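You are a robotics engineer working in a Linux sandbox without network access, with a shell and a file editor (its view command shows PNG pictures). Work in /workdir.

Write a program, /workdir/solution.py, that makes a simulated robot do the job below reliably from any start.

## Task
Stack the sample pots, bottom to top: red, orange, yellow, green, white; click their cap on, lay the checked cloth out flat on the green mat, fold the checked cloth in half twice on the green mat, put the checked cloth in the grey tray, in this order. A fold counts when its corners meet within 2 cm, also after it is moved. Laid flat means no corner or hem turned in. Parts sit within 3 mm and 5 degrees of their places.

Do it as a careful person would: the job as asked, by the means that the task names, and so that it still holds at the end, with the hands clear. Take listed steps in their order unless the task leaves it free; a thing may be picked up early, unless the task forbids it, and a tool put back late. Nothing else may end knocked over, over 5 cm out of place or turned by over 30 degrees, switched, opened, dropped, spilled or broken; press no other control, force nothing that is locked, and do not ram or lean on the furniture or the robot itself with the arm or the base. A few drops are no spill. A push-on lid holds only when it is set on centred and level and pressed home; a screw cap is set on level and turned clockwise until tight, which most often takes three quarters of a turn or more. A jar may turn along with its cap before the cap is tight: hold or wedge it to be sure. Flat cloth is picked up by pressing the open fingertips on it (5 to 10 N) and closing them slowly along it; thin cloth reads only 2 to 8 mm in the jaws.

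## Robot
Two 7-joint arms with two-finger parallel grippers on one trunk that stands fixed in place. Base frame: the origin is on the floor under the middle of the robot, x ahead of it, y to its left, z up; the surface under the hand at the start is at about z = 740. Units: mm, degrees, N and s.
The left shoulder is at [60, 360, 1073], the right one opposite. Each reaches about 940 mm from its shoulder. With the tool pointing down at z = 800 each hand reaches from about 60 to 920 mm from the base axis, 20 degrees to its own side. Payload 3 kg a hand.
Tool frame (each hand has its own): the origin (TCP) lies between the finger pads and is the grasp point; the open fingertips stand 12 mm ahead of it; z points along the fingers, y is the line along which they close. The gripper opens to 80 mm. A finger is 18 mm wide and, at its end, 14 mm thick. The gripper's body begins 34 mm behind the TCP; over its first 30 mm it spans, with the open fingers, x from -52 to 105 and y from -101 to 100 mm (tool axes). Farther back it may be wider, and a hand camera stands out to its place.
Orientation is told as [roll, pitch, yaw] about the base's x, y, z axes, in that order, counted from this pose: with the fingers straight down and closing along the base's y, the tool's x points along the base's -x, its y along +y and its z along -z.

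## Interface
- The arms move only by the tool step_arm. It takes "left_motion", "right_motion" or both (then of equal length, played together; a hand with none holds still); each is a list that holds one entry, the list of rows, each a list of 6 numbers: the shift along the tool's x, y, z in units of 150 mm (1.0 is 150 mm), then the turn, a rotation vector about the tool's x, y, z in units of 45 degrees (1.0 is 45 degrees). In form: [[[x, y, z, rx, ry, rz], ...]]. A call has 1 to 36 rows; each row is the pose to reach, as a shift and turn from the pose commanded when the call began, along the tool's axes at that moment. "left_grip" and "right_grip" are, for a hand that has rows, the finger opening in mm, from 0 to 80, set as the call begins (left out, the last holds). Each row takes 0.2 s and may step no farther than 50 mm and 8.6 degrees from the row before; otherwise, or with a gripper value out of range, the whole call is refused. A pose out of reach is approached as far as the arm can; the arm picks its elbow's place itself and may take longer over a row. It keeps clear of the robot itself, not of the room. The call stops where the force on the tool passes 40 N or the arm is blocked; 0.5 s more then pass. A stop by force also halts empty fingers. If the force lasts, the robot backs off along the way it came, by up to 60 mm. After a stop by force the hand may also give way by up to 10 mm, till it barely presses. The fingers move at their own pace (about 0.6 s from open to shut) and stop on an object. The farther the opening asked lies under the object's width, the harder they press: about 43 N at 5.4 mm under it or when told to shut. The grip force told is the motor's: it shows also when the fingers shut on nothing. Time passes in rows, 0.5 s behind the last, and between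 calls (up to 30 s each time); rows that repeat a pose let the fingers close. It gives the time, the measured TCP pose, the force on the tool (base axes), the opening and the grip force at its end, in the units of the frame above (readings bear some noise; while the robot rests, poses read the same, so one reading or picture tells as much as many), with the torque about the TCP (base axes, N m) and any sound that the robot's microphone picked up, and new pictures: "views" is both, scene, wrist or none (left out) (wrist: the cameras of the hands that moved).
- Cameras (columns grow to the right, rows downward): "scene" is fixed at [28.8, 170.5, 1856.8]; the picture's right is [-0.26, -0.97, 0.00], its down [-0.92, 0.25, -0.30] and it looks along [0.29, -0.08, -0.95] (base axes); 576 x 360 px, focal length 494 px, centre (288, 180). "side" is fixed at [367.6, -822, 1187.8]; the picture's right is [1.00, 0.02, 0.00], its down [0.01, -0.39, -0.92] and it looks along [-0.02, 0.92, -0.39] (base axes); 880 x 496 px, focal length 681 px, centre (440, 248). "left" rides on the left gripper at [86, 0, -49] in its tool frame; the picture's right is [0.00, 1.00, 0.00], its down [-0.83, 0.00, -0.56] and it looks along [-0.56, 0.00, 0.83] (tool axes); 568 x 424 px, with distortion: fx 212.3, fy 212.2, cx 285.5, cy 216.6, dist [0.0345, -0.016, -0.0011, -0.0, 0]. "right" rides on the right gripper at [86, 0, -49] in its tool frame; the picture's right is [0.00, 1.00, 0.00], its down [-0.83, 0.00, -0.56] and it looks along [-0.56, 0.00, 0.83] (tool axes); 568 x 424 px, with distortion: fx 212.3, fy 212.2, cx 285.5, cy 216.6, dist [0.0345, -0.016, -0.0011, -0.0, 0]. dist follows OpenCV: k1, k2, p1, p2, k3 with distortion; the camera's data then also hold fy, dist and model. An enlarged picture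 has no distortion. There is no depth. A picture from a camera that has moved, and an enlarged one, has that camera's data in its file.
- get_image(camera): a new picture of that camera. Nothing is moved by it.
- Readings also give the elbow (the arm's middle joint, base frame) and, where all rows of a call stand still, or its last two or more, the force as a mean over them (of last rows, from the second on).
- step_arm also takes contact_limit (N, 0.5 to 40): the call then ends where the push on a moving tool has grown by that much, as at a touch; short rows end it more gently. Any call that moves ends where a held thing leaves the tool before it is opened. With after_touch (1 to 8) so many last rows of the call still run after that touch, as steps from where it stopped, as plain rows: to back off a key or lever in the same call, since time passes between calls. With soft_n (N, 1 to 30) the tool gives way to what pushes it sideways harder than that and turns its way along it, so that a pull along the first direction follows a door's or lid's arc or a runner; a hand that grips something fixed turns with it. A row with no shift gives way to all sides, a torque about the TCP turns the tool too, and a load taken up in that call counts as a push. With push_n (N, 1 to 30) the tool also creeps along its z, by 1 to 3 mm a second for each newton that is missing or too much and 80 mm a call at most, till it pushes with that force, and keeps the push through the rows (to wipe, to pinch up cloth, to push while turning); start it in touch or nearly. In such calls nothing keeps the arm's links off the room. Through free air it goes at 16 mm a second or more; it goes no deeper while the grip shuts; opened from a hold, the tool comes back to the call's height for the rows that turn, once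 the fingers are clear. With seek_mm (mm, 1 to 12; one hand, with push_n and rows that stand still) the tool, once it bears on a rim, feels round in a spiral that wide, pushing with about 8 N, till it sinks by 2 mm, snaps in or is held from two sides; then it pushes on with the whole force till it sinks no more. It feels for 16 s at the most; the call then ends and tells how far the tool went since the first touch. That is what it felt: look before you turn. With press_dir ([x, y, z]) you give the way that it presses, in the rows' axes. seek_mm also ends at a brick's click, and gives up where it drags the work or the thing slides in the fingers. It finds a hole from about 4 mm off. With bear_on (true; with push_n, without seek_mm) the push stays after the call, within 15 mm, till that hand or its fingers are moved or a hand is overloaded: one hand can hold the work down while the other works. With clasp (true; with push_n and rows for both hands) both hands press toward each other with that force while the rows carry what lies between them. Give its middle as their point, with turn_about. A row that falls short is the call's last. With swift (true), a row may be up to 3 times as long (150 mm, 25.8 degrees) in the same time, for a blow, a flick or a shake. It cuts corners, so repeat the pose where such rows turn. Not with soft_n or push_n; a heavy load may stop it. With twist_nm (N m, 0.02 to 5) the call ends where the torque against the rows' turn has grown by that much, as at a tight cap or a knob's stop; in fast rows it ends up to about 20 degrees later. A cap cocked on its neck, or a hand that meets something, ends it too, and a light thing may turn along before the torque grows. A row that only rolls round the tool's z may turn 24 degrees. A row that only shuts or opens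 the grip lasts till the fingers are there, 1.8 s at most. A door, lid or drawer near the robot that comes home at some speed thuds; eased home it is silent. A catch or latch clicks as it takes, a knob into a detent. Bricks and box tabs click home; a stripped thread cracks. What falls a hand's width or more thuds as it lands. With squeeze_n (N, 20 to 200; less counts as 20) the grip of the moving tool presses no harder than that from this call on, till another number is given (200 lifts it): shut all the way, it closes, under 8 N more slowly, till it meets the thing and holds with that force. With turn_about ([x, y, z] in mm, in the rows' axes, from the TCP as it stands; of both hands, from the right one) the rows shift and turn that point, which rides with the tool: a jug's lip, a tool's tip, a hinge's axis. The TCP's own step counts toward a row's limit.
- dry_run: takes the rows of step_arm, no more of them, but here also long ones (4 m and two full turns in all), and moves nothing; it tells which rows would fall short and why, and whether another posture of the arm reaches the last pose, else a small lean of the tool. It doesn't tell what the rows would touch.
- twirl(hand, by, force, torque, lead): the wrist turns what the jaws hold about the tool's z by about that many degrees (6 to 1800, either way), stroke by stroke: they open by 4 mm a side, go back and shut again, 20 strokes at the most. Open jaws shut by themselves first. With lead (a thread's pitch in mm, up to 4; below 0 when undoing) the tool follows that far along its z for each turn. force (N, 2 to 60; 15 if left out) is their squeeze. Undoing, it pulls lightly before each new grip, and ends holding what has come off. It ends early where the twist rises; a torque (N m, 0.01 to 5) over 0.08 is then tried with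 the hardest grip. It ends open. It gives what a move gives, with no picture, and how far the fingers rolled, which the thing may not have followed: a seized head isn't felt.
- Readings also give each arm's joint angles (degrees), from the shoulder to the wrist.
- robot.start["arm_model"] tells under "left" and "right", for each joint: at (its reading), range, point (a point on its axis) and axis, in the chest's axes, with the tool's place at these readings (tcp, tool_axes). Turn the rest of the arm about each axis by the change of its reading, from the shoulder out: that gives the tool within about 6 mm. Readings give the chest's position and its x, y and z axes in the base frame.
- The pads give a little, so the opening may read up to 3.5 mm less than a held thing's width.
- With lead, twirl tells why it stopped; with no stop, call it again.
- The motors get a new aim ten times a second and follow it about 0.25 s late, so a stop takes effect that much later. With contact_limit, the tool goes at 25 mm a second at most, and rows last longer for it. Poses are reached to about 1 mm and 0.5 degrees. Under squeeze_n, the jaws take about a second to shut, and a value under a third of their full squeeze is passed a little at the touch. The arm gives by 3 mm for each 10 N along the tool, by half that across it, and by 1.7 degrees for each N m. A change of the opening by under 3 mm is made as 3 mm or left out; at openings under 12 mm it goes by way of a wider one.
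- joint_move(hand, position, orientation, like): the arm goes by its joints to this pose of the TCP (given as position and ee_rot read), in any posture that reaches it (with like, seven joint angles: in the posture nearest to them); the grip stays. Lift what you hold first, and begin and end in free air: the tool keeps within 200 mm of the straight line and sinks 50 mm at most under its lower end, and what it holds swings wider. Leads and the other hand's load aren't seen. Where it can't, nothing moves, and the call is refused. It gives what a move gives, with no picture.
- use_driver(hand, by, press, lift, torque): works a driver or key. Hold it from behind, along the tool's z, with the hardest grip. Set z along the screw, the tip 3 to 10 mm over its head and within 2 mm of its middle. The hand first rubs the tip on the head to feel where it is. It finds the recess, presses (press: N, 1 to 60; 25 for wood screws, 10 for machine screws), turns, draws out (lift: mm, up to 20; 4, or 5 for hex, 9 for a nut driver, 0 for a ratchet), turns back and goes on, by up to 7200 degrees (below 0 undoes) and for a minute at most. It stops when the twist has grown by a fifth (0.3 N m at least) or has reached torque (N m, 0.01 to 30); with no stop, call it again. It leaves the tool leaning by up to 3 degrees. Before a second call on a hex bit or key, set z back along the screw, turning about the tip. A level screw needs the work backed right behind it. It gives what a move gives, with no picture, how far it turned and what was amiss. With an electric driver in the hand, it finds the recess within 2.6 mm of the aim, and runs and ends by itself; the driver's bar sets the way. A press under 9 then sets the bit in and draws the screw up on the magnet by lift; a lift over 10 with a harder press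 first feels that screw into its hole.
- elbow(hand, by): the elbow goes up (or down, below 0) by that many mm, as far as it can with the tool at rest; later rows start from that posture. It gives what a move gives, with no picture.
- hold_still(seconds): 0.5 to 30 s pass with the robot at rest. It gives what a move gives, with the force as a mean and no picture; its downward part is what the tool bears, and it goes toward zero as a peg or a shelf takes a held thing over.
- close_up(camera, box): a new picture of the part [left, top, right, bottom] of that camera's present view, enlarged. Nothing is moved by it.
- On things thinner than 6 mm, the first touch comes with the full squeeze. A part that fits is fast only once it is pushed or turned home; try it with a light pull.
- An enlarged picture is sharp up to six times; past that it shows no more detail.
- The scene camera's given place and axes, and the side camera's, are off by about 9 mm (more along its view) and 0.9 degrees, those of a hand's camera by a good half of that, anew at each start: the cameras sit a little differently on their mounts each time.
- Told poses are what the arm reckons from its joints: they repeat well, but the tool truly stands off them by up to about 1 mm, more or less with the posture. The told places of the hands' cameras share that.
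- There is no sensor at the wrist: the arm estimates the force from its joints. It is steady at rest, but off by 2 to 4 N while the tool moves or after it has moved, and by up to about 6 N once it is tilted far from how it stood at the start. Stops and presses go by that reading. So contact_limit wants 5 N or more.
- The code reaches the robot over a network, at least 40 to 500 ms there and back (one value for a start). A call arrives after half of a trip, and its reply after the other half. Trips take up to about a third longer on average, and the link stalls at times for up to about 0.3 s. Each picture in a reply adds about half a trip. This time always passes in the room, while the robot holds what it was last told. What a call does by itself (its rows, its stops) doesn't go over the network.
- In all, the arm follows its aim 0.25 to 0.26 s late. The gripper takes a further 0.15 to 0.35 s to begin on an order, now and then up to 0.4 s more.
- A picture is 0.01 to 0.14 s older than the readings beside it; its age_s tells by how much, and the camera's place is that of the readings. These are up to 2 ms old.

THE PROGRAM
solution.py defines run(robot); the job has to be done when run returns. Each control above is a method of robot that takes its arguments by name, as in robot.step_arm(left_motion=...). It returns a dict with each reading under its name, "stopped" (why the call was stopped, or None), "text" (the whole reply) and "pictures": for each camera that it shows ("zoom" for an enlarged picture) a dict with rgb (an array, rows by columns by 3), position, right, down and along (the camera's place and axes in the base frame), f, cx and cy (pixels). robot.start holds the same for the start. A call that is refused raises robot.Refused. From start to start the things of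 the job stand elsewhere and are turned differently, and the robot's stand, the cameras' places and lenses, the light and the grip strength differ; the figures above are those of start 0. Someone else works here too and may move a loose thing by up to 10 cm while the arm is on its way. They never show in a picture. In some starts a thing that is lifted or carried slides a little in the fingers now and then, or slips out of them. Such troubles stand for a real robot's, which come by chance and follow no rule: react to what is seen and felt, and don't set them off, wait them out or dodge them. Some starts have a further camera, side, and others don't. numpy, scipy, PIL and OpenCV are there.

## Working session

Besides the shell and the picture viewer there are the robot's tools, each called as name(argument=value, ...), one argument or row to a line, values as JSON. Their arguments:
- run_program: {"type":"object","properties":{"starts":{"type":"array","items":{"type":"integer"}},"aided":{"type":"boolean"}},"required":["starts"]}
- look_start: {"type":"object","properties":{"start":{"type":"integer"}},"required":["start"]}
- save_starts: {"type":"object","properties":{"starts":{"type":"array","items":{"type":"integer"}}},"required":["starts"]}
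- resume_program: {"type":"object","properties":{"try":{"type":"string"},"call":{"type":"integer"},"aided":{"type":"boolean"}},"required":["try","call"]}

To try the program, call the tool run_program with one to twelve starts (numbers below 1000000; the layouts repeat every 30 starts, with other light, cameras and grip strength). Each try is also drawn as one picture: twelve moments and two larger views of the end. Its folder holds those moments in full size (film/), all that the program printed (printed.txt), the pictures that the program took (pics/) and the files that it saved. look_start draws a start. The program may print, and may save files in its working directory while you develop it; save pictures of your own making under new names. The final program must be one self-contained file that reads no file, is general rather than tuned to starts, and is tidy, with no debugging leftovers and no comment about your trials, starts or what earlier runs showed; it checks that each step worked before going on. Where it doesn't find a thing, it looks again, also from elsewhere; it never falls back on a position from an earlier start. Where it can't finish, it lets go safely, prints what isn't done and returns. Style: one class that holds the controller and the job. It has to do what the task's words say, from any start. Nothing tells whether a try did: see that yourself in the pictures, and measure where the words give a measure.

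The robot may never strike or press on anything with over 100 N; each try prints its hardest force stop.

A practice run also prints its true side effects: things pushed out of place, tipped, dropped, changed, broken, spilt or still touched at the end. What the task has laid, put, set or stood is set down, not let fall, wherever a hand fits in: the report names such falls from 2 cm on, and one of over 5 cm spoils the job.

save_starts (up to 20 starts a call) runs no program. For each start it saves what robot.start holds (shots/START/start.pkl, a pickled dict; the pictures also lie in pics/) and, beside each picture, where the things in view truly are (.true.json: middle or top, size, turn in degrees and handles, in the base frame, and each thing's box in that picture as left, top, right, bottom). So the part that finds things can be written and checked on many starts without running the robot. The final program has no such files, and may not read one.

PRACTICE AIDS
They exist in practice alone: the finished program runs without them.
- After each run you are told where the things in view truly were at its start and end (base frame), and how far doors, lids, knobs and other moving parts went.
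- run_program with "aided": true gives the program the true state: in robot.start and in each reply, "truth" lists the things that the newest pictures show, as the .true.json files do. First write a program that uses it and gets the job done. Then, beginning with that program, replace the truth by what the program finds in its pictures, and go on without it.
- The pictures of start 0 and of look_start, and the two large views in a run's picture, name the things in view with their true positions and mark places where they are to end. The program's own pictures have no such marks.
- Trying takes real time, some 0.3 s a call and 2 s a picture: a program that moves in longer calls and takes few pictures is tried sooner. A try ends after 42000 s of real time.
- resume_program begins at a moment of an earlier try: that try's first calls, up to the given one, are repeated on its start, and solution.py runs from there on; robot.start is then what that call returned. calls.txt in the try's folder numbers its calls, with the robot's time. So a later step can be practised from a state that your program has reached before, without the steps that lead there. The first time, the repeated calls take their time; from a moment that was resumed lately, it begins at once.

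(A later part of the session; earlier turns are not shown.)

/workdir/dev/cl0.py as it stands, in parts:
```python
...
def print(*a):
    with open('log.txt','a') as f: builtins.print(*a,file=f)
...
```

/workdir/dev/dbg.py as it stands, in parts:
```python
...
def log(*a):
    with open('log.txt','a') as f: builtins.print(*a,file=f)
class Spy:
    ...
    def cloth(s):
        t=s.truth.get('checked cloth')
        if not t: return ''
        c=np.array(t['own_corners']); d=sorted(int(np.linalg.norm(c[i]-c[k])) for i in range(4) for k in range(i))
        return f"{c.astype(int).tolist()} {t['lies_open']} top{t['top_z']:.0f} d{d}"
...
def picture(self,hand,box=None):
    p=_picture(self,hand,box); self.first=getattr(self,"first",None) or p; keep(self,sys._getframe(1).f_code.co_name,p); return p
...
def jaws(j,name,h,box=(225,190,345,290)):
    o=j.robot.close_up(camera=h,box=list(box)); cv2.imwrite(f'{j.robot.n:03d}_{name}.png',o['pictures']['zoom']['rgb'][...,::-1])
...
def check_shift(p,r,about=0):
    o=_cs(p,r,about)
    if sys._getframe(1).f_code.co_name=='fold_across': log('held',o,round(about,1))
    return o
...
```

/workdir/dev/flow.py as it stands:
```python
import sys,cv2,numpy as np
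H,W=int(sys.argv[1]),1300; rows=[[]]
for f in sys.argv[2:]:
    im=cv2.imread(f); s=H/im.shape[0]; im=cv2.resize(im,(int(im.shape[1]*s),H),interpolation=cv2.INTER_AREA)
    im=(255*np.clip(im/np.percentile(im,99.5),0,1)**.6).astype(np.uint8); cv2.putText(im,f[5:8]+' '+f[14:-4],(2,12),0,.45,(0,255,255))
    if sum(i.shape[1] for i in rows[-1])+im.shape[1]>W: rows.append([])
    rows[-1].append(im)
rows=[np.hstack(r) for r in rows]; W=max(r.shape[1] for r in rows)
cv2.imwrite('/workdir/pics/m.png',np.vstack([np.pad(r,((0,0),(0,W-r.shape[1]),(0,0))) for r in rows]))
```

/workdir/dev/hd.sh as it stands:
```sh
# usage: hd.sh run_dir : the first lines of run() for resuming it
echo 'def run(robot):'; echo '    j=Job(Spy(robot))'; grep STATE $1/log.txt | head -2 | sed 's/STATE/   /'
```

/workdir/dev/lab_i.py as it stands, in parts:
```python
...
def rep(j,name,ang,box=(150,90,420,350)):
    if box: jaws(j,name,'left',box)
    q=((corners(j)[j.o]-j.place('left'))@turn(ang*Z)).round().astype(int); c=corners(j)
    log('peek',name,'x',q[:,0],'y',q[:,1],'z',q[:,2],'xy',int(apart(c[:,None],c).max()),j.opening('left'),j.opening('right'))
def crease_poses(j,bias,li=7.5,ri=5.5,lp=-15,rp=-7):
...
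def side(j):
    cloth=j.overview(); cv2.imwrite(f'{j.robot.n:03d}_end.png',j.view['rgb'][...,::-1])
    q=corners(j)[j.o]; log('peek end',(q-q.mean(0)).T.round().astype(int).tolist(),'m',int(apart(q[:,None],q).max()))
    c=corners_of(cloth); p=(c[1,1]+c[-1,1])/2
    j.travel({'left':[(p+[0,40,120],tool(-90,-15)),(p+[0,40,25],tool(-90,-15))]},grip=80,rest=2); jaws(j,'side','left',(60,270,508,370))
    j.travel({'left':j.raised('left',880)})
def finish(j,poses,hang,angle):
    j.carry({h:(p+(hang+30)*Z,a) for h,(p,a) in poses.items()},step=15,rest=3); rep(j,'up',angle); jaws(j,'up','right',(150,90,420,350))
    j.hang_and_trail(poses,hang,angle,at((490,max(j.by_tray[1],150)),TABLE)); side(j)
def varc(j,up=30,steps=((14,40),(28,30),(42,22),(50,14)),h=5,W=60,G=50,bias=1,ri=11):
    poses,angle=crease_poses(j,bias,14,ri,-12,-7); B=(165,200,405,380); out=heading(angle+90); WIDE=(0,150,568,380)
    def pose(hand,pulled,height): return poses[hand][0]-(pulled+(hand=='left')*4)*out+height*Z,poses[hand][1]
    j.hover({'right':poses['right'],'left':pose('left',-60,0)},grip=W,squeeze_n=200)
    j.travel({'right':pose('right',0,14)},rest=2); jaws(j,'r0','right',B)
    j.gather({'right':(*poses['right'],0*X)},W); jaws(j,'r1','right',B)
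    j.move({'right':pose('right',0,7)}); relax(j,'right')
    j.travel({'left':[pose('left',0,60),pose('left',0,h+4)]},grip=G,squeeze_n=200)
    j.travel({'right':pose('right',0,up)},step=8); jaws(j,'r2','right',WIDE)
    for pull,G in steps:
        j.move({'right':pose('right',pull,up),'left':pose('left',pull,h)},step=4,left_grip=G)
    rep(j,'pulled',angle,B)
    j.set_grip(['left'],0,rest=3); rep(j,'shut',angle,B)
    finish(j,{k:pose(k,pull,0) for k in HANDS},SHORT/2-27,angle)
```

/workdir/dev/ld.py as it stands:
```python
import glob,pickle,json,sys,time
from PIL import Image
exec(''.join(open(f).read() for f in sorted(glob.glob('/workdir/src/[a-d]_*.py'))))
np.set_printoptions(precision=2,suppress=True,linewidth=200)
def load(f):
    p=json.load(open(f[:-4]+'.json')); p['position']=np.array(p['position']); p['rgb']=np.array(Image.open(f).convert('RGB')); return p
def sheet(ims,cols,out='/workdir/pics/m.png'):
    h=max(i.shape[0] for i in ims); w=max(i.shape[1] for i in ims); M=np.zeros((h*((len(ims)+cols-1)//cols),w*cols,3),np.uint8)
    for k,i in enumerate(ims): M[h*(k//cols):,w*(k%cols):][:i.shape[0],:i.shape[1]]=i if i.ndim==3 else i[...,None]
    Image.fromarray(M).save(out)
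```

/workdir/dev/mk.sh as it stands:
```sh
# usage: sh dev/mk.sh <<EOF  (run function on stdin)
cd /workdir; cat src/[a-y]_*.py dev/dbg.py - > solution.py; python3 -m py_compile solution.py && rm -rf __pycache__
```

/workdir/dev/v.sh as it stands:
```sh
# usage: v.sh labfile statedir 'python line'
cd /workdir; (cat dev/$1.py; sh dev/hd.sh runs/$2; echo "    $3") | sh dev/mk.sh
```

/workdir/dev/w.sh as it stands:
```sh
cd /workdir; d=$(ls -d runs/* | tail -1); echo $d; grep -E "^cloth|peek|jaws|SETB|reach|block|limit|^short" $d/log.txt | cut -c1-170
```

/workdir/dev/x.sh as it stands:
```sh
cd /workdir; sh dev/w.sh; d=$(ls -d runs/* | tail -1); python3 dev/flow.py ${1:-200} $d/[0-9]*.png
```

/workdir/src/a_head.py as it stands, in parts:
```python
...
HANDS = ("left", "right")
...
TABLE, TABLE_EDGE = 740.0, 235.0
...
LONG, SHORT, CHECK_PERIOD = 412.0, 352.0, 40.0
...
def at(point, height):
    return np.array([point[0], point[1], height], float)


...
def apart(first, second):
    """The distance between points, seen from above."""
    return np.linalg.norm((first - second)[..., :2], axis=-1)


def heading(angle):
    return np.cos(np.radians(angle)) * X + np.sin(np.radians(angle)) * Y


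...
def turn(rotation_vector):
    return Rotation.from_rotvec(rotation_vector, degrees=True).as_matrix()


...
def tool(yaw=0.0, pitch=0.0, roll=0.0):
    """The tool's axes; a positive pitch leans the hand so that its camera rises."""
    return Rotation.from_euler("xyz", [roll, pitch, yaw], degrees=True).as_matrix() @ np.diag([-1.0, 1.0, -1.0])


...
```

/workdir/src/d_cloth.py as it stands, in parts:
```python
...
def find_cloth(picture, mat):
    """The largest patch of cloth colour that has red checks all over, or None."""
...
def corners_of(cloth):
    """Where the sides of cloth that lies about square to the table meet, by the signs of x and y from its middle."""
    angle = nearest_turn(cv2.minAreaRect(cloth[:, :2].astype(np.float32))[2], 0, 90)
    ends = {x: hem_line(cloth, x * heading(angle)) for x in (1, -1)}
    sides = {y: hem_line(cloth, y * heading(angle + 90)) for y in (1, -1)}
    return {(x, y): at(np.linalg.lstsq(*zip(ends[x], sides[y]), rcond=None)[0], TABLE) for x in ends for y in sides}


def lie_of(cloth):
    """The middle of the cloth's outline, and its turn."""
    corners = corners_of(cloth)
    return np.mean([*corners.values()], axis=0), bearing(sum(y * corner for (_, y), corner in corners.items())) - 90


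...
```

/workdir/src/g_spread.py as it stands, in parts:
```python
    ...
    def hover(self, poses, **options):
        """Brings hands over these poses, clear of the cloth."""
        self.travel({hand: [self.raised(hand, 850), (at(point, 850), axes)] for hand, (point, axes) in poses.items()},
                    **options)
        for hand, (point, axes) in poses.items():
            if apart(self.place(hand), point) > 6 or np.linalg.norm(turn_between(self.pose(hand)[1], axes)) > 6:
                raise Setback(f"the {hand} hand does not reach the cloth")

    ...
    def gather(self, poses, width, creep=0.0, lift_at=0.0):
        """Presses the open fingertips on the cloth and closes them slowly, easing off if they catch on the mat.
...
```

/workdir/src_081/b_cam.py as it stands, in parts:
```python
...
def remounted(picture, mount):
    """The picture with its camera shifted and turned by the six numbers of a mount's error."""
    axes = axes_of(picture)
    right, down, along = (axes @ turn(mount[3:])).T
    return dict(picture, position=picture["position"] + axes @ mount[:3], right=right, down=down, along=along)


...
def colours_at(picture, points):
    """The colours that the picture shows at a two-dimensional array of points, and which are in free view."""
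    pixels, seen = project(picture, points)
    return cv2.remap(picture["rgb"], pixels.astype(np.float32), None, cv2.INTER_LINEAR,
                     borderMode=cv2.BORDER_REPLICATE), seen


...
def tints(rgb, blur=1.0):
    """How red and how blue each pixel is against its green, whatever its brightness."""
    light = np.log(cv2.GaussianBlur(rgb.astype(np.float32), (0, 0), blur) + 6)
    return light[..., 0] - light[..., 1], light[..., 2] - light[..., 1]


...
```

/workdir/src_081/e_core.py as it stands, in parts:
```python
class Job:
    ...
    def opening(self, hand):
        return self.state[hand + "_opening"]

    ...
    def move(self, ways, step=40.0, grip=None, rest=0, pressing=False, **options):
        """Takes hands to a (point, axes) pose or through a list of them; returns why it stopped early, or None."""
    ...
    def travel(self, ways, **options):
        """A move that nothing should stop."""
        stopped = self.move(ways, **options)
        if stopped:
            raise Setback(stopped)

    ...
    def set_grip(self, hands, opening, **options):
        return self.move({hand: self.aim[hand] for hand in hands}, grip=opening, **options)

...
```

View /workdir/pics/m.png

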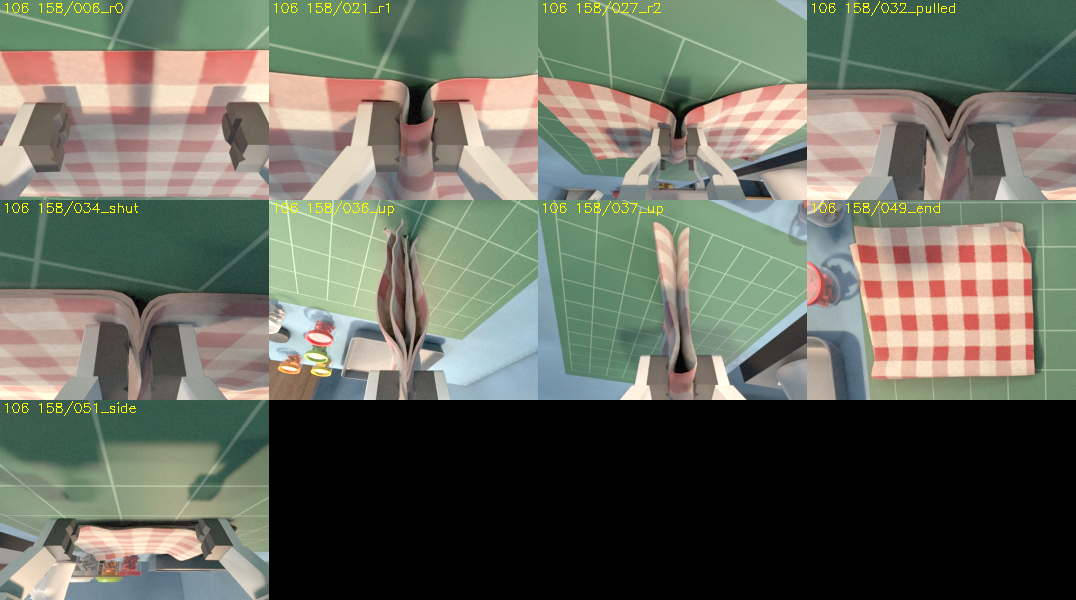

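```bash
cd /workdir && cat > dev/o3.py <<'EOF'
exec(open('/workdir/dev/ld.py').read())
ims=[]
for f in sys.argv[1:]:
    p,truth,mat,poses=pickle.load(open(f,'rb')); cloth=find_cloth(p,mat); cs=corners_of(cloth); m,a=lie_of(cloth); R=turn(a*Z)
    print(f[5:],'angle',round(a,1),{k:((v-m)@R)[:2].round(1).tolist() for k,v in cs.items()})
    T=np.array(truth['checked cloth']['own_corners'],float); print('   true',((T-m)@R).round(0).tolist())
    u=np.arange(-200,200,.8); v=np.arange(-130,130,.8) if np.ptp(cloth@R[:,1])<300 else np.arange(-230,230,.8)
    if np.ptp(cloth@R[:,0])<250: u=np.arange(-120,120,.8)
    g=m+4*Z-u[:,None,None]*R[:,0]-v[None,:,None]*R[:,1]; rgb=colours_at(p,g)[0]; im=(255*np.clip(rgb/np.percentile(rgb,99.5),0,1)**.6).astype(np.uint8).copy()
    for t in (T-m)@R: cv2.circle(im,(int((-t[1]-v[0])/.8),int((-t[0]-u[0])/.8)),2,(0,0,255),-1)
    for c in cs.values(): t=(c-m)@R; cv2.circle(im,(int((-t[1]-v[0])/.8),int((-t[0]-u[0])/.8)),2,(255,255,0),-1)
    ims.append(im)
sheet(ims,4)
EOF
python3 dev/o3.py runs/105_start153/003_see_cloth.pkl runs/105_start153/047_see_cloth.pkl runs/106_start158/003_see_cloth.pkl runs/106_start158/049_see_cloth.pkl
```

```text
105_start153/003_see_cloth.pkl angle 20.1 {(1, 1): [180.1, 107.1], (1, -1): [181.2, -107.3], (-1, 1): [-180.1, 106.7], (-1, -1): [-181.2, -106.5]}
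   true [[179.0, 96.0, 1.0], [-176.0, 99.0, 1.0], [-174.0, 102.0, 6.0], [172.0, 93.0, 12.0]]
105_start153/047_see_cloth.pkl angle 0.5 {(1, 1): [93.7, 106.0], (1, -1): [92.4, -105.6], (-1, 1): [-93.7, 111.9], (-1, -1): [-92.4, -112.2]}
   true [[-90.0, 93.0, 5.0], [-90.0, 96.0, 6.0], [-76.0, 108.0, 12.0], [-84.0, 96.0, 1.0]]
106_start158/003_see_cloth.pkl angle 20.5 {(1, 1): [180.0, 105.3], (1, -1): [182.0, -105.9], (-1, 1): [-180.0, 107.2], (-1, -1): [-182.0, -106.6]}
   true [[-177.0, 100.0, 5.0], [176.0, 99.0, 1.0], [175.0, 96.0, 12.0], [-172.0, 97.0, 11.0]]
106_start158/049_see_cloth.pkl angle 2.3 {(1, 1): [92.6, 107.8], (1, -1): [95.1, -108.3], (-1, 1): [-92.6, 114.0], (-1, -1): [-95.1, -113.6]}
   true [[-89.0, 103.0, 4.0], [-89.0, 90.0, 7.0], [-85.0, 93.0, 1.0], [-76.0, 106.0, 17.0]]
```

View /workdir/pics/m.png

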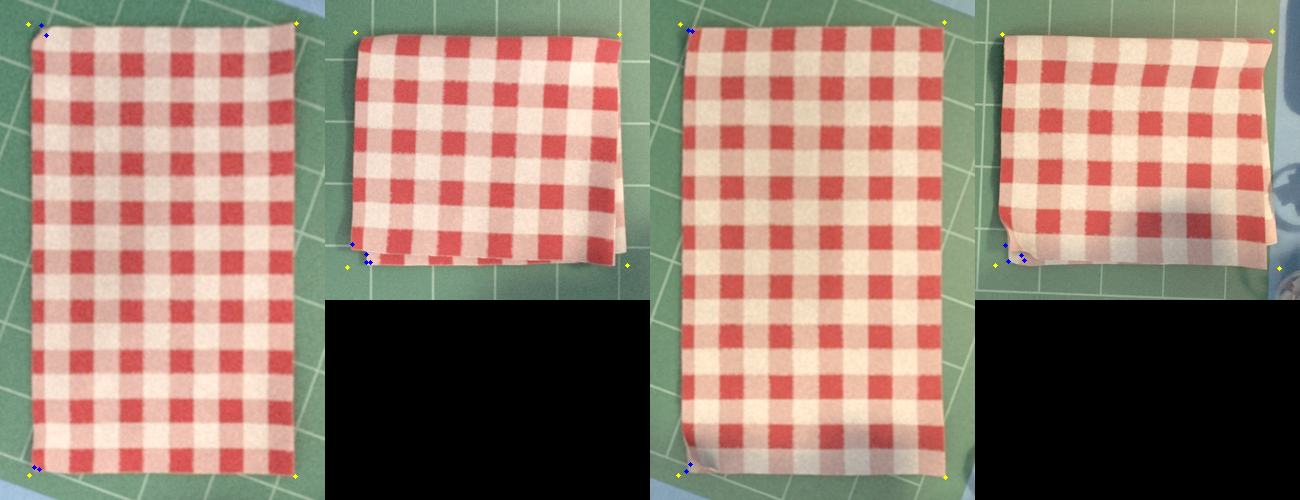

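```bash
cd /workdir && grep -E "^#(4|5|7|8|9|10|12|15|18|20|22) " runs/106_start158/log.txt | cut -c1-200; cat > /tmp/a.py <<'EOF'
exec(open('/workdir/dev/ld.py').read())
p,truth,mat,poses=pickle.load(open('runs/106_start158/003_see_cloth.pkl','rb')); cloth=find_cloth(p,mat); cs=corners_of(cloth); m,a=lie_of(cloth); print(m,a,(cs[1,-1]+cs[-1,-1])/2)
import re
for l in open('runs/106_start158/log.txt'):
    g=re.search(r'^#(\d+) .* r\[([^\]]*)\]',l)
    if g and int(g.group(1))<33: print(g.group(1),(np.array(g.group(2).split(),float)-m)@turn(a*Z),end=';')
EOF
python3 /tmp/a.py
```

```text
#4 321.6 hover<varc l[445.  376.5 851.4] [ -0.3 -12.  -69.5] F-0.4 o60.4 g0 j3=1 r[528.2 161.4 850.4] [  0.1  -7.  110.6] F2.3 o60.2 g0 j3=45 
#5 323.4 varc<run r[528.8 161.5 766.9] [  0.   -7.1 110.4] F0.3 o60.2 g0 j3=40 
#7 324.8 press<gather r[528.7 161.5 767. ] [  0.   -7.1 110.4] F0.2 o60.2 g0 j3=40 
#8 327.8 press<gather r[528.5 162.1 754. ] [  0.   -7.1 110.4] F1.9 o60.2 g0 j3=39 stopped in row 11 (right hand): 
#9 329.1 press<gather r[528.4 161.4 753.8] [ -0.1  -7.1 110.4] F8.4 o60.2 g0 j3=39 
#10 331.0 gather<varc r[528.5 161.1 753.8] [ -0.1  -7.1 110.4] F8.8 o55.3 g0 j3=39 
#12 334.7 gather<varc r[528.4 161.1 753.8] [ -0.2  -7.  110.3] F8.9 o46.6 g0 j3=38 
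#15 340.4 gather<varc r[528.4 161.  753.7] [ -0.2  -6.8 110.5] F9.6 o29.9 g1 j3=38 
#18 346.0 gather<varc r[528.7 161.  753.7] [ -0.3  -6.8 110.3] F8.6 o18.2 g0 j3=38 
#20 348.7 gather<varc r[528.5 161.2 753.8] [ -0.1  -6.6 110.3] F7.4 o11.7 g33 j3=38 
#22 350.0 varc<run r[527.4 160.4 758.9] [  0.   -6.7 110.3] F1.5 o11.7 g33 j3=38 
[495.83 242.78 740.  ] 20.46781123240548 [533.   143.19 740.  ]
4 [  1.87 -87.56 110.4 ];5 [  2.46 -87.67  26.9 ];7 [  2.37 -87.64  27.  ];8 [  2.39 -87.01  14.  ];9 [  2.05 -87.63  13.8 ];10 [  2.04 -87.94  13.8 ];11 [  1.98 -87.81  13.8 ];12 [  1.95 -87.91  13.8 ];13 [  2.04 -87.94  13.7 ];14 [  1.69 -88.03  13.7 ];15 [  1.91 -88.    13.7 ];16 [  2.14 -87.98  13.7 ];17 [  2.14 -87.98  13.7 ];18 [  2.19 -88.11  13.7 ];19 [  2.1  -88.07  14.1 ];20 [  2.08 -87.85  13.8 ];22 [  0.77 -88.21  18.9 ];23 [  0.93 -88.06  19.6 ];24 [  0.97 -87.97  19.5 ];26 [  1.01 -87.56  42.7 ];28 [   1.26 -102.06   42.  ];29 [   1.1  -115.34   42.3 ];30 [   1.17 -129.46   42.8 ];31 [   1.42 -137.66   42.7 ];
```

```bash
cd /workdir && ls runs/106_start158/pics/*.png | tr '\n' ' '; cat > /tmp/a.py <<'EOF'
exec(open('/workdir/dev/ld.py').read())
class j: pass
exec([l for l in open('runs/081_start158/log.txt') if 'STATE' in l][0][6:]); print(j.mount)
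p,truth,mat,poses=pickle.load(open('runs/106_start158/003_see_cloth.pkl','rb')); cloth=find_cloth(p,mat); m,a=lie_of(cloth); R=turn(a*Z)
z=sorted(glob.glob('runs/106_start158/pics/*zoom.png'))
u=np.arange(-190,190,.3); v=np.arange(-125,-70,.3); ims=[]
for q in (p,*[remounted(load(z[k]),j.mount['right']) for k in (1,2)]):
    g=m+5*Z+u[None,:,None]*R[:,0]+v[:,None,None]*R[:,1]; rgb=colours_at(q,g)[0]; im=(255*np.clip(rgb/np.percentile(rgb,99.5),0,1)**.6).astype(np.uint8).copy(); im[:,len(u)//2]=(0,0,255); ims.append(im)
sheet(ims,1)
EOF
python3 /tmp/a.py
```

```text
runs/106_start158/pics/199_left.png runs/106_start158/pics/200_zoom.png runs/106_start158/pics/203_zoom.png runs/106_start158/pics/220_zoom.png runs/106_start158/pics/226_zoom.png runs/106_start158/pics/231_zoom.png runs/106_start158/pics/234_zoom.png runs/106_start158/pics/236_zoom.png runs/106_start158/pics/237_zoom.png runs/106_start158/pics/249_left.png runs/106_start158/pics/250_zoom.png runs/106_start158/pics/252_zoom.png {'left': array([-0.47, -4.07, 13.98,  0.29, -0.12, -0.01]), 'right': array([-3.89,  1.13,  6.61, -0.03, -0.23,  0.34])}
```

View /workdir/pics/m.png

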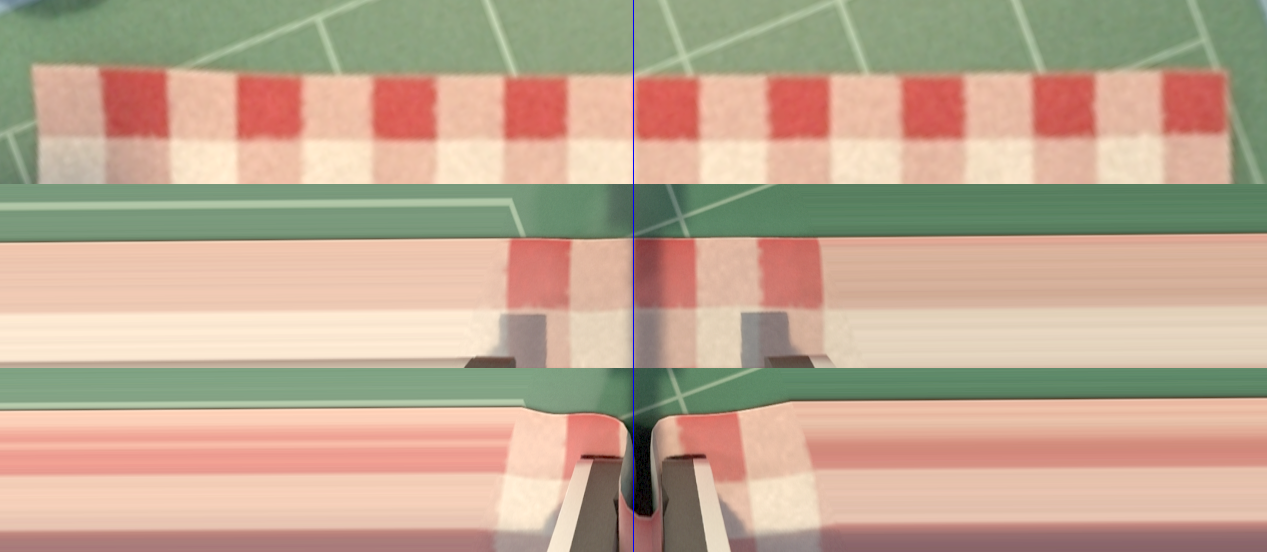

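```bash
cd /workdir && python3 - <<'EOF'
s=open('dev/lab_i.py').read()
s=s.replace("bias=1,ri=11):","bias=1,ri=11,rb=-7):").replace("WIDE=(0,150,568,380)\n","poses['right']=poses['right'][0]+rb*heading(angle),poses['right'][1]\n")
s=s.replace("    j.travel({'right':pose('right',0,14)},rest=2); jaws(j,'r0','right',B)\n","").replace("; jaws(j,'r2','right',WIDE)","")
s=s.replace("[(p+[0,40,120],tool(-90,-15)),(p+[0,40,25],tool(-90,-15))]},grip=80,rest=2); jaws(j,'side','left',(60,270,508,370))","[(p+[0,30,120],tool(-90,-25)),(p+[0,30,45],tool(-90,-25))]},grip=80,rest=2); jaws(j,'side','left',(100,200,468,290))")
open('dev/lab_i.py','w').write(s)
EOF
sh dev/v.sh lab_i 081_start160 'varc(j)'
```

```text
(no output)
```

resume_program(
  try="081_start160",
  call=149,
  aided=true,
)

```text
start 160: the program ran to its end; ended at 392 s after 48 calls; force stops 1, the hardest at 60 N; side effects: none; picture: runs/107_start160/film.png
truly, at the start (base frame, mm): red sample pot middle [381.0, -111.0, 760.0], turned 122.0 degrees; orange sample pot middle [314.0, -329.0, 760.0], turned 170.0 degrees; yellow sample pot middle [397.0, -328.0, 760.0], turned -89.0 degrees; green sample pot middle [403.0, -243.0, 760.0], turned 41.0 degrees; white sample pot middle [288.0, -123.0, 760.0], turned 13.0 degrees; black pot cap middle [271.0, -242.0, 748.0], turned -64.0 degrees; checked cloth middle [443.0, 205.0, 763.0], its own corners [[420.0, 169.0, 741.0], [469.0, 107.0, 746.0], [404.0, 223.0, 764.0], [417.0, 388.0, 743.0]], 19% lying open; green mat top [498.0, 195.0, 740.0], turned -90.0 degrees; grey tray top [573.0, -245.0, 744.0], turned -90.0 degrees; grey tray middle [573.0, -245.0, 755.0], turned -90.0 degrees
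truly, at the end (base frame, mm): red sample pot middle [381.0, -111.0, 760.0], turned 122.0 degrees; orange sample pot middle [314.0, -329.0, 760.0], turned 170.0 degrees; yellow sample pot middle [397.0, -328.0, 760.0], turned -89.0 degrees; green sample pot middle [403.0, -243.0, 760.0], turned 41.0 degrees; white sample pot middle [288.0, -123.0, 760.0], turned 13.0 degrees; black pot cap middle [271.0, -242.0, 748.0], turned -64.0 degrees; checked cloth middle [417.0, 154.0, 744.0], its own corners [[329.0, 260.0, 741.0], [342.0, 225.0, 744.0], [335.0, 241.0, 757.0], [348.0, 268.0, 742.0]], 28% lying open; green mat top [498.0, 195.0, 740.0], turned -90.0 degrees; grey tray top [573.0, -245.0, 744.0], turned -90.0 degrees; grey tray middle [573.0, -245.0, 755.0], turned -90.0 degrees; yellow t-shirt middle [392.0, 644.0, 770.0], its own corners (two of the hem, then the upper outer ends) [[314.0, 665.0, 742.0], [380.0, 616.0, 744.0], [379.0, 559.0, 741.0], [337.0, 734.0, 741.0]], the middle of its top edge [490.0, 620.0, 749.0], 18% lying open
```

```bash
cd /workdir && sh dev/x.sh; sh dev/v.sh lab_i 081_start158 'varc(j)'
```

```text
runs/107_start160
cloth 0.531 [213 213 363 360] 0.998 [6, 3, 1] [[630, 400, 741], [314, 270, 741], [295, 280, 749], [625, 400, 742]] 0.52 top751 d[5, 22, 337, 341, 351, 355]
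peek pulled x [ 149  155 -149 -165] y [ 13  10 -15  -2] z [-15 -17 -17  -9] xy 320 12.8 4.5
peek shut x [ 138  155 -148 -163] y [ 15   9 -15  -1] z [-14 -18 -18 -10] xy 318 5.2 4.5
peek up x [ 18   7   5 -13] y [ 27  19 -14   3] z [-155 -177 -163 -172] xy 43 5.0 4.5
jaws 5.0 4.5
cloth 0.284 [204 244 187 190] 0.97 [25, 11, 5] [[329, 260, 741], [342, 225, 744], [335, 241, 757], [348, 268, 742]] 0.28 top758 d[20, 21, 25, 33, 37, 43]
peek end [[10, -10, 4, -4], [20, 12, -24, -8], [-4, -5, -2, 11]] m 43
```

resume_program(
  try="081_start158",
  call=160,
  aided=true,
)

```text
start 158: the program ran to its end; ended at 403 s after 48 calls; force stops 0; side effects: none; picture: runs/108_start158/film.png
truly, at the start (base frame, mm): red sample pot middle [397.0, 17.0, 760.0], turned -23.0 degrees; orange sample pot middle [322.0, -185.0, 760.0], turned -80.0 degrees; yellow sample pot middle [404.0, -174.0, 760.0], turned 61.0 degrees; green sample pot middle [391.0, -77.0, 760.0], turned -114.0 degrees; white sample pot middle [302.0, 39.0, 760.0], turned -103.0 degrees; black pot cap middle [299.0, -55.0, 748.0], turned -153.0 degrees; checked cloth middle [486.0, 278.0, 764.0], its own corners [[459.0, 250.0, 741.0], [525.0, 181.0, 741.0], [432.0, 258.0, 772.0], [423.0, 429.0, 741.0]], 17% lying open; green mat top [498.0, 345.0, 740.0], turned -90.0 degrees; grey tray top [573.0, -95.0, 744.0], turned -90.0 degrees; grey tray middle [573.0, -95.0, 755.0], turned -90.0 degrees
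truly, at the end (base frame, mm): red sample pot middle [398.0, 15.0, 760.0], turned -24.0 degrees; orange sample pot middle [322.0, -185.0, 760.0], turned -80.0 degrees; yellow sample pot middle [404.0, -174.0, 760.0], turned 61.0 degrees; green sample pot middle [391.0, -77.0, 760.0], turned -114.0 degrees; white sample pot middle [302.0, 33.0, 760.0], turned -100.0 degrees; black pot cap middle [299.0, -55.0, 748.0], turned -153.0 degrees; checked cloth middle [425.0, 180.0, 744.0], its own corners [[323.0, 261.0, 741.0], [359.0, 286.0, 751.0], [357.0, 290.0, 741.0], [351.0, 271.0, 756.0]], 27% lying open; green mat top [498.0, 345.0, 740.0], turned -90.0 degrees; grey tray top [573.0, -95.0, 744.0], turned -90.0 degrees; grey tray middle [573.0, -95.0, 755.0], turned -90.0 degrees
```

```bash
cd /workdir && sh dev/w.sh; python3 dev/flow.py 180 runs/10[78]*/[0-9]*.png
```

```text
runs/108_start158
cloth 0.527 [211 213 359 364] 0.994 [9, 7, 7] [[295, 275, 745], [626, 397, 741], [626, 394, 752], [301, 274, 751]] 0.51 top753 d[8, 11, 346, 347, 351, 352]
peek pulled x [ 147  148 -159 -148] y [3 6 3 3] z [ -6 -17 -14  -6] xy 307 13.9 4.1
peek shut x [ 146  146 -159 -145] y [5 7 3 5] z [ -7 -18 -15  -8] xy 305 4.9 4.1
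peek up x [ 15   2  -1 -21] y [19  1  0  6] z [-154 -157 -182 -157] xy 37 3.7 4.1
jaws 3.7 4.1
cloth 0.286 [212 236 208 178] 0.956 [37, 7, 7] [[323, 261, 741], [359, 286, 751], [357, 290, 741], [351, 271, 756]] 0.27 top758 d[10, 17, 24, 33, 44, 44]
peek end [[10, 12, -24, 4], [13, 9, -16, -6], [-6, 4, -6, 9]] m 44
```

View /workdir/pics/m.png

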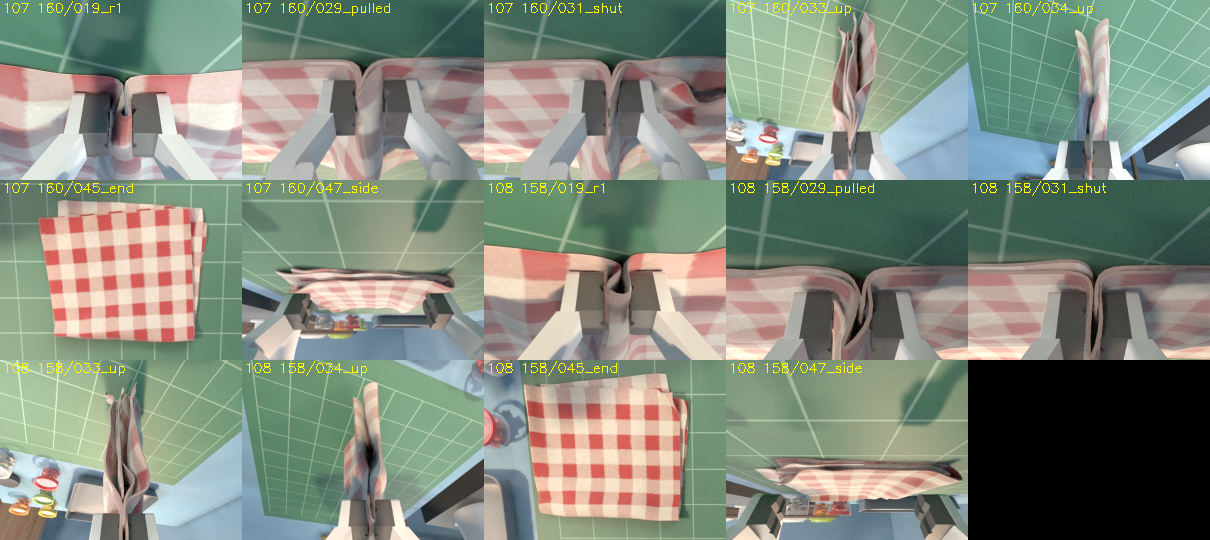

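```bash
cd /workdir && cat >> dev/lab_i.py <<'EOF'

def stripes(picture,point,along,across):
    steps=42+np.arange(40.0); out=[]
    for s in (1,-1):
        red=tints(colours_at(picture,point+s*steps[:,None,None]*along+np.arange(-4,5)[:,None]*across)[0])[0].mean(1)
        out.append(red@np.exp(2j*np.pi*steps/CHECK_PERIOD))
    return np.array(out)
def vard(j,up=25,h=5,W=52,bias=0,ri=11,enough=20,rel=True):
    poses,angle=crease_poses(j,bias,16,ri,-12,-7); B=(165,200,405,380); out=heading(angle+90); fw=heading(angle)
    def pose(hand,pulled,height,side=0): return poses[hand][0]-pulled*out+height*Z+side*fw,poses[hand][1]
    spot={k:at(p+12*a[:,2]+9*a[:,0],TABLE+5) for k,(p,a) in poses.items()}
    ref={k:stripes(j.view,spot[k],fw,out) for k in HANDS}
    j.hover({'right':poses['right'],'left':pose('left',-60,0)},grip=W,squeeze_n=200)
    j.gather({'right':(*poses['right'],0*X)},W); jaws(j,'r1','right',B)
    log('peek right',-check_shift(stripes(j.picture('right'),spot['right'],fw,out),ref['right'],-24))
    j.move({'right':pose('right',0,7)})
    if rel: j.set_grip(['right'],j.opening('right')+4); j.set_grip(['right'],0,rest=3)
    j.travel({'left':[pose('left',0,60),pose('left',0,h+4)]},grip=44,squeeze_n=200)
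    j.travel({'right':pose('right',0,up)},step=8); drawn=np.zeros(2)
    for pull in range(8,100,8):
        j.move({'right':pose('right',pull,up),'left':pose('left',pull,h,(drawn[1]-drawn[0])/2)},step=4,left_grip=44-drawn.sum())
        drawn=-check_shift(stripes(j.picture('left'),spot['left']-pull*out,fw,out),ref['left'],-drawn); log('peek',pull,drawn)
        if drawn.sum()>enough: break
    rep(j,'pulled',angle,B)
    j.move({'left':pose('left',pull,h,(drawn[1]-drawn[0])/2)},grip=14)
    j.set_grip(['left'],0,rest=3); rep(j,'shut',angle,B)
    finish(j,{k:pose(k,pull,0) for k in HANDS},SHORT/2-20,angle)
EOF
sed -i "s/^    c=corners_of(cloth); p=(c\[1,1\]/    return\n&/" dev/lab_i.py
sh dev/v.sh lab_i 081_start158 'vard(j)'
```

```text
(no output)
```

resume_program(
  try="081_start158",
  call=160,
  aided=true,
)

```text
start 158: the program crashed; ended at 381 s after 52 calls; force stops 0; side effects: checked cloth is still touched; picture: runs/109_start158/film.png
truly, at the start (base frame, mm): red sample pot middle [397.0, 17.0, 760.0], turned -23.0 degrees; orange sample pot middle [322.0, -185.0, 760.0], turned -80.0 degrees; yellow sample pot middle [404.0, -174.0, 760.0], turned 61.0 degrees; green sample pot middle [391.0, -77.0, 760.0], turned -114.0 degrees; white sample pot middle [302.0, 39.0, 760.0], turned -103.0 degrees; black pot cap middle [299.0, -55.0, 748.0], turned -153.0 degrees; checked cloth middle [486.0, 278.0, 764.0], its own corners [[459.0, 250.0, 741.0], [525.0, 181.0, 741.0], [432.0, 258.0, 772.0], [423.0, 429.0, 741.0]], 17% lying open; green mat top [498.0, 345.0, 740.0], turned -90.0 degrees; grey tray top [573.0, -95.0, 744.0], turned -90.0 degrees; grey tray middle [573.0, -95.0, 755.0], turned -90.0 degrees
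truly, at the end (base frame, mm): red sample pot middle [398.0, 15.0, 760.0], turned -24.0 degrees; orange sample pot middle [322.0, -185.0, 760.0], turned -80.0 degrees; yellow sample pot middle [404.0, -174.0, 760.0], turned 61.0 degrees; green sample pot middle [391.0, -77.0, 760.0], turned -114.0 degrees; white sample pot middle [302.0, 33.0, 760.0], turned -100.0 degrees; black pot cap middle [299.0, -55.0, 748.0], turned -153.0 degrees; checked cloth middle [540.0, 100.0, 820.0], its own corners [[452.0, 78.0, 741.0], [537.0, 156.0, 741.0], [540.0, 155.0, 750.0], [455.0, 80.0, 747.0]], 11% lying open; green mat top [498.0, 345.0, 740.0], turned -90.0 degrees; grey tray top [573.0, -95.0, 744.0], turned -90.0 degrees; grey tray middle [573.0, -95.0, 755.0], turned -90.0 degrees
Traceback (most recent call last):
  File "solution.py", line 1465, in run
    vard(j)
    ~~~~^^^
  File "solution.py", line 1460, in vard
    finish(j,{k:pose(k,pull,0) for k in HANDS},SHORT/2-20,angle)
    ~~~~~~^^^^^^^^^^^^^^^^^^^^^^^^^^^^^^^^^^^^^^^^^^^^^^^^^^^^^^
  File "solution.py", line 1419, in finish
    j.carry({h:(p+(hang+30)*Z,a) for h,(p,a) in poses.items()},step=15,rest=3); rep(j,'up',angle); jaws(j,'up','right',(150,90,420,350))
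    ~~~~~~~^^^^^^^^^^^^^^^^^^^^^^^^^^^^^^^^^^^^^^^^^^^^^^^^^^^^^^^^^^^^^^^^^^^
  File "solution.py", line 1344, in w
    r=f(self,*a,**k)
  File "solution.py", line 896, in carry
    raise Setback("the cloth slipped out of a hand")
<run_path>.Setback: the cloth slipped out of a hand
```

```bash
cd /workdir && sh dev/w.sh; sh dev/v.sh lab_i 081_start153 'vard(j)'
```

```text
runs/109_start158
cloth 0.527 [211 213 360 363] 0.994 [9, 7, 7] [[295, 275, 745], [626, 397, 741], [626, 394, 752], [301, 274, 751]] 0.51 top753 d[8, 11, 346, 347, 351, 352]
peek right [30.5 22. ]
peek 8 [7.3 2.8]
peek 16 [9.5 2.3]
peek 24 [9.9 2.7]
peek 32 [9.3 2.1]
peek 40 [9.7 2.1]
peek 48 [10.   2.7]
peek 56 [10.3  1.9]
peek 64 [11.3  2.3]
peek 72 [11.8  3.8]
peek 80 [10.5  3.7]
peek 88 [9.3 4.1]
peek 96 [ 8.4 10.6]
peek pulled x [ 173  174 -165 -160] y [-11  -8  -3  -7] z [ -6 -17 -14  -7] xy 339 30.4 3.6
peek shut x [ 170  171 -169 -163] y [-12 -10  -4  -7] z [ -5 -17 -14  -7] xy 340 0.0 3.6
SETBACK the cloth slipped out of a hand
```

resume_program(
  try="081_start153",
  call=129,
  aided=true,
)

```text
start 153: the program ran to its end; ended at 299 s after 45 calls; force stops 0; side effects: none; picture: runs/110_start153/film.png
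truly, at the start (base frame, mm): red sample pot middle [405.0, -154.0, 760.0], turned -146.0 degrees; orange sample pot middle [307.0, -307.0, 760.0], turned 158.0 degrees; yellow sample pot middle [388.0, -306.0, 760.0], turned -86.0 degrees; green sample pot middle [391.0, -233.0, 760.0], turned -90.0 degrees; white sample pot middle [314.0, -147.0, 760.0], turned 46.0 degrees; black pot cap middle [312.0, -230.0, 748.0], turned 179.0 degrees; checked cloth middle [459.0, 93.0, 766.0], its own corners [[442.0, 54.0, 741.0], [490.0, -5.0, 743.0], [411.0, 75.0, 766.0], [412.0, 249.0, 741.0]], 16% lying open; green mat top [498.0, 195.0, 740.0], turned -90.0 degrees; grey tray top [573.0, -245.0, 744.0], turned -90.0 degrees; grey tray middle [573.0, -245.0, 755.0], turned -90.0 degrees
truly, at the end (base frame, mm): red sample pot middle [405.0, -154.0, 760.0], turned -146.0 degrees; orange sample pot middle [307.0, -307.0, 760.0], turned 158.0 degrees; yellow sample pot middle [388.0, -306.0, 760.0], turned -86.0 degrees; green sample pot middle [391.0, -233.0, 760.0], turned -90.0 degrees; white sample pot middle [314.0, -147.0, 760.0], turned 46.0 degrees; black pot cap middle [312.0, -230.0, 748.0], turned 179.0 degrees; checked cloth middle [413.0, 150.0, 743.0], its own corners [[322.0, 245.0, 747.0], [320.0, 239.0, 747.0], [329.0, 247.0, 753.0], [330.0, 249.0, 741.0]], 26% lying open; green mat top [498.0, 195.0, 740.0], turned -90.0 degrees; grey tray top [573.0, -245.0, 744.0], turned -90.0 degrees; grey tray middle [573.0, -245.0, 755.0], turned -90.0 degrees
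```

```bash
cd /workdir && sh dev/w.sh; python3 dev/flow.py 180 runs/109*/[0-9]*.png runs/110*/[0-9]*.png
```

```text
runs/110_start153
cloth 0.531 [214 213 360 362] 0.998 [8, 3, 1] [[631, 398, 741], [297, 278, 741], [297, 282, 746], [625, 392, 752]] 0.51 top752 d[6, 13, 346, 347, 353, 354]
peek right [21.7 32.2]
peek 8 [2.7 9.7]
peek 16 [ 5.5 15.8]
peek pulled x [ 159  167 -168 -166] y [-3  3  7  9] z [ -8 -19 -19 -14] xy 334 31.0 4.0
peek shut x [ 155  164 -164 -162] y [-1  3  9 12] z [ -8 -19 -19 -13] xy 328 5.9 4.0
peek up x [ 17   4 -11 -18] y [ 8 14 10 14] z [-168 -183 -182 -173] xy 35 5.9 4.0
jaws 5.9 4.0
cloth 0.273 [211 215 189 181] 1.0 [6, 3, 2] [[322, 245, 747], [320, 239, 747], [329, 247, 753], [330, 249, 741]] 0.26 top761 d[6, 9, 10, 12, 13, 15]
peek end [[5, -3, -5, 4], [4, 0, -6, 2], [-6, 0, 0, 6]] m 14
```

View /workdir/pics/m.png

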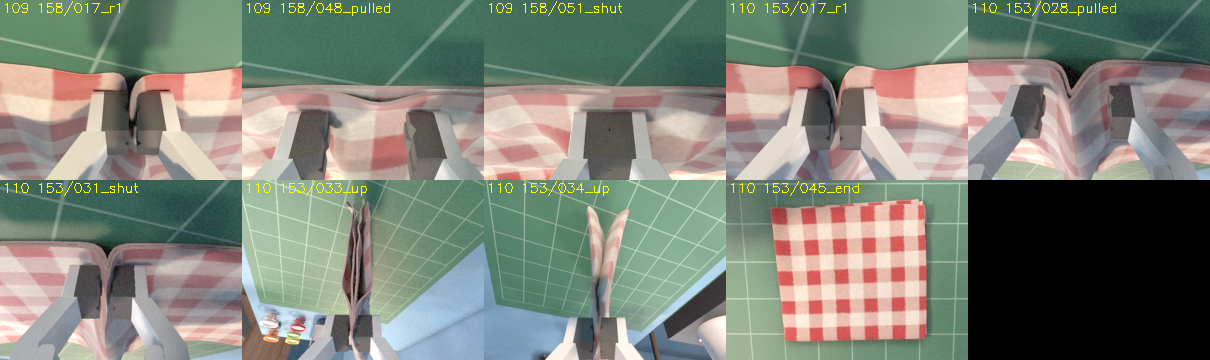

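```bash
cd /workdir && cat > dev/f4.py <<'EOF'
exec(open('/workdir/dev/ld.py').read())
import re
for d in sys.argv[1:]:
    n=0
    for l in open(d+'/log.txt'):
        if l.startswith('#'): n=int(l.split()[0][1:])
        if l.startswith('DO fold_first'):
            p,truth,mat,_=pickle.load(open(f'{d}/{n+2:03d}_see_cloth.pkl','rb')); cloth=find_cloth(p,mat); cs=corners_of(cloth); m,a=lie_of(cloth); R=turn(a*Z)
            T=(np.array(truth['checked cloth']['own_corners'],float)-m)@R; o=[]
            for x in (1,-1):
                mid=(cs[x,1]+cs[x,-1])/2-x*16*R[:,0]; s=np.arange(-39,40.)
                red=tints(colours_at(p,mid+2*Z+s[:,None,None]*R[:,1]+np.arange(-8,9)[:,None]*R[:,0])[0])[0].mean(1)
                ph=np.angle((red-red.mean())@np.exp(2j*np.pi*s/39.3))*39.3/2/np.pi
                o.append(f"mid {((mid-m)@R)[1]:5.1f} true {T[T[:,0]*x>0,1].mean():5.1f} red at {ph:5.1f} len {apart(cs[x,1],cs[x,-1]):.0f}")
            print(d[5:8],d[-3:],n,' | '.join(o))
EOF
python3 dev/f4.py runs/081_* runs/096_*; python3 dev/f1.py runs/081_* | cut -c1-200
```

```text
081 139 275 mid   5.8 true   5.6 red at   8.1 len 410 | mid  -5.8 true  -8.2 red at  11.7 len 416
081 150 250 mid  -0.9 true  -0.1 red at  10.3 len 423 | mid   0.9 true  -3.2 red at   5.1 len 406
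081 151 236 mid   1.1 true   6.0 red at  -9.0 len 419 | mid  -1.1 true  -0.2 red at  -9.7 len 419
081 152 172 mid  -2.4 true  -4.1 red at  11.0 len 422 | mid   2.4 true   1.1 red at   9.8 len 415
081 152 442 mid  -1.5 true  -3.4 red at  -8.9 len 420 | mid   1.5 true   0.7 red at -11.6 len 412
081 153 104 mid   2.0 true  -3.4 red at  10.9 len 421 | mid  -2.0 true  -1.0 red at  13.2 len 412
081 154 141 mid   2.4 true   2.6 red at   9.1 len 422 | mid  -2.4 true  -7.6 red at   5.6 len 403
081 155 108 mid  -5.2 true  -3.3 red at  10.4 len 423 | mid   5.2 true   6.8 red at  15.6 len 401
081 156 359 mid  -1.3 true  -3.7 red at  10.8 len 421 | mid   1.3 true   7.7 red at  10.1 len 417
081 157 99 mid   0.9 true  -5.4 red at  10.2 len 419 | mid  -0.9 true  -5.2 red at   7.9 len 412
081 158 137 mid  -2.3 true  -1.5 red at  10.8 len 420 | mid   2.3 true   0.7 red at   8.2 len 417
081 158 308 mid   1.2 true   6.5 red at  -9.9 len 420 | mid  -1.2 true  -0.3 red at -11.1 len 412
081 159 158 mid  -0.8 true   2.4 red at   9.4 len 420 | mid   0.8 true  -1.9 red at   6.8 len 411
081 160 125 mid  -3.5 true  -3.6 red at  10.7 len 422 | mid   3.5 true   6.9 red at  12.8 len 408
081 160 321 mid  -2.2 true  -2.5 red at  -9.2 len 426 | mid   2.2 true   4.7 red at  -3.9 len 405
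096 161 272 mid   5.3 true   4.5 red at   8.8 len 421 | mid  -5.3 true  -2.3 red at  11.0 len 405
096 163 323 mid  -1.9 true  -1.0 red at  10.8 len 421 | mid   1.9 true   6.5 red at  11.8 len 409
096 164 168 mid  -1.0 true  -1.3 red at   9.2 len 420 | mid   1.0 true   0.4 red at   9.0 len 418
096 166 160 mid   3.4 true   0.4 red at   9.5 len 418 | mid  -3.4 true  -0.1 red at  12.3 len 410
096 167 174 mid  -2.9 true  -4.4 red at  10.6 len 419 | mid   2.9 true   4.1 red at  10.9 len 416
096 167 373 mid  -0.5 true   1.5 red at  -9.1 len 417 | mid   0.5 true   0.6 red at -10.4 len 419
096 180 293 mid  -2.1 true  -0.7 red at  -8.8 len 421 | mid   2.1 true   6.0 red at  -9.2 len 416
096 181 219 mid  -3.0 true  -4.3 red at  11.1 len 423 | mid   3.0 true   7.9 red at   9.9 len 414
096 183 163 mid   2.5 true   6.4 red at  11.4 len 422 | mid  -2.5 true  -0.7 red at   7.3 len 411
096 183 347 mid  -0.0 true  -2.2 red at   9.6 len 420 | mid   0.0 true   2.5 red at   7.3 len 416
order: far-left near-left (top half), far-right near-right (bottom half); end = top minus bottom (along, across) far; near
081 139 shear 27 z [ 1 11  1 16] L [207 186 196 201] 3.7 4.1 [15 17 15 15] end [12  5] [-10  14]
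081 150 shear 14 z [12  7  1  7] L [202 197 201 200] 2.7 2.7 [18 16 20 12] end [2 4] [-6  4]
081 151 shear 8 z [ 1  3 10 12] L [209 203 196 205] 2.3 2.3 [18 18 16 16] end [9 2] [3 2]
081 152 shear -8 z [ 1 10  1 10] L [201 201 209 200] 2.6 2.6 [18 13 18 20] end [ 3 -4] [ 1 -8]
081 152 shear -1 z [ 5 10  4  8] L [202 200 207 195] 2.3 2.3 [19 18 18 13] end [-2 -3] [-2  9]
081 153 shear -10 z [10  7  2  1] L [201 203 207 203] 2.3 2.6 [18 15 19 17] end [-4 -8] [4 1]
081 154 shear 20 z [ 1 17  1  2] L [209 187 203 205] 2.2 2.2 [18  9 21 17] end [4 3] [-8 13]
081 155 shear -15 z [ 1  7 12 12] L [204 200 209 187] 2.3 2.5 [19  1 17 18] end [ 3 11] [38 18]
081 156 shear -26 z [ 3  1  4 17] L [200 206 207 191] 2.4 2.4 [20 17 16 20] end [ 2 -6] [ 31 -27]
081 157 shear -8 z [10  1  1  1] L [198 193 210 202] 2.4 2.5 [18 11 20 15] end [ -8 -10] [-6  0]
081 158 shear 6 z [3 9 9 5] L [201 202 204 200] 2.4 2.4 [17 18 18 15] end [-3 -1] [-3  5]
081 158 shear 13 z [ 1 11  8 12] L [209 197 195 198] 2.6 2.4 [18 15 19 18] end [14 -2] [-1  7]
081 159 shear 16 z [ 2  9 11  5] L [205 197 199 202] 2.2 2.2 [18 16 18 14] end [14 13] [-5  6]
081 160 shear -18 z [ 1  5  1 15] L [202 204 208 192] 2.5 2.5 [19 12 19 14] end [ 2 -5] [ 16 -14]
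081 160 shear -19 z [15  8  2  9] L [202 202 207 191] 2.5 2.5 [19  7 18 13] end [ -3 -12] [ 18 -12]
```

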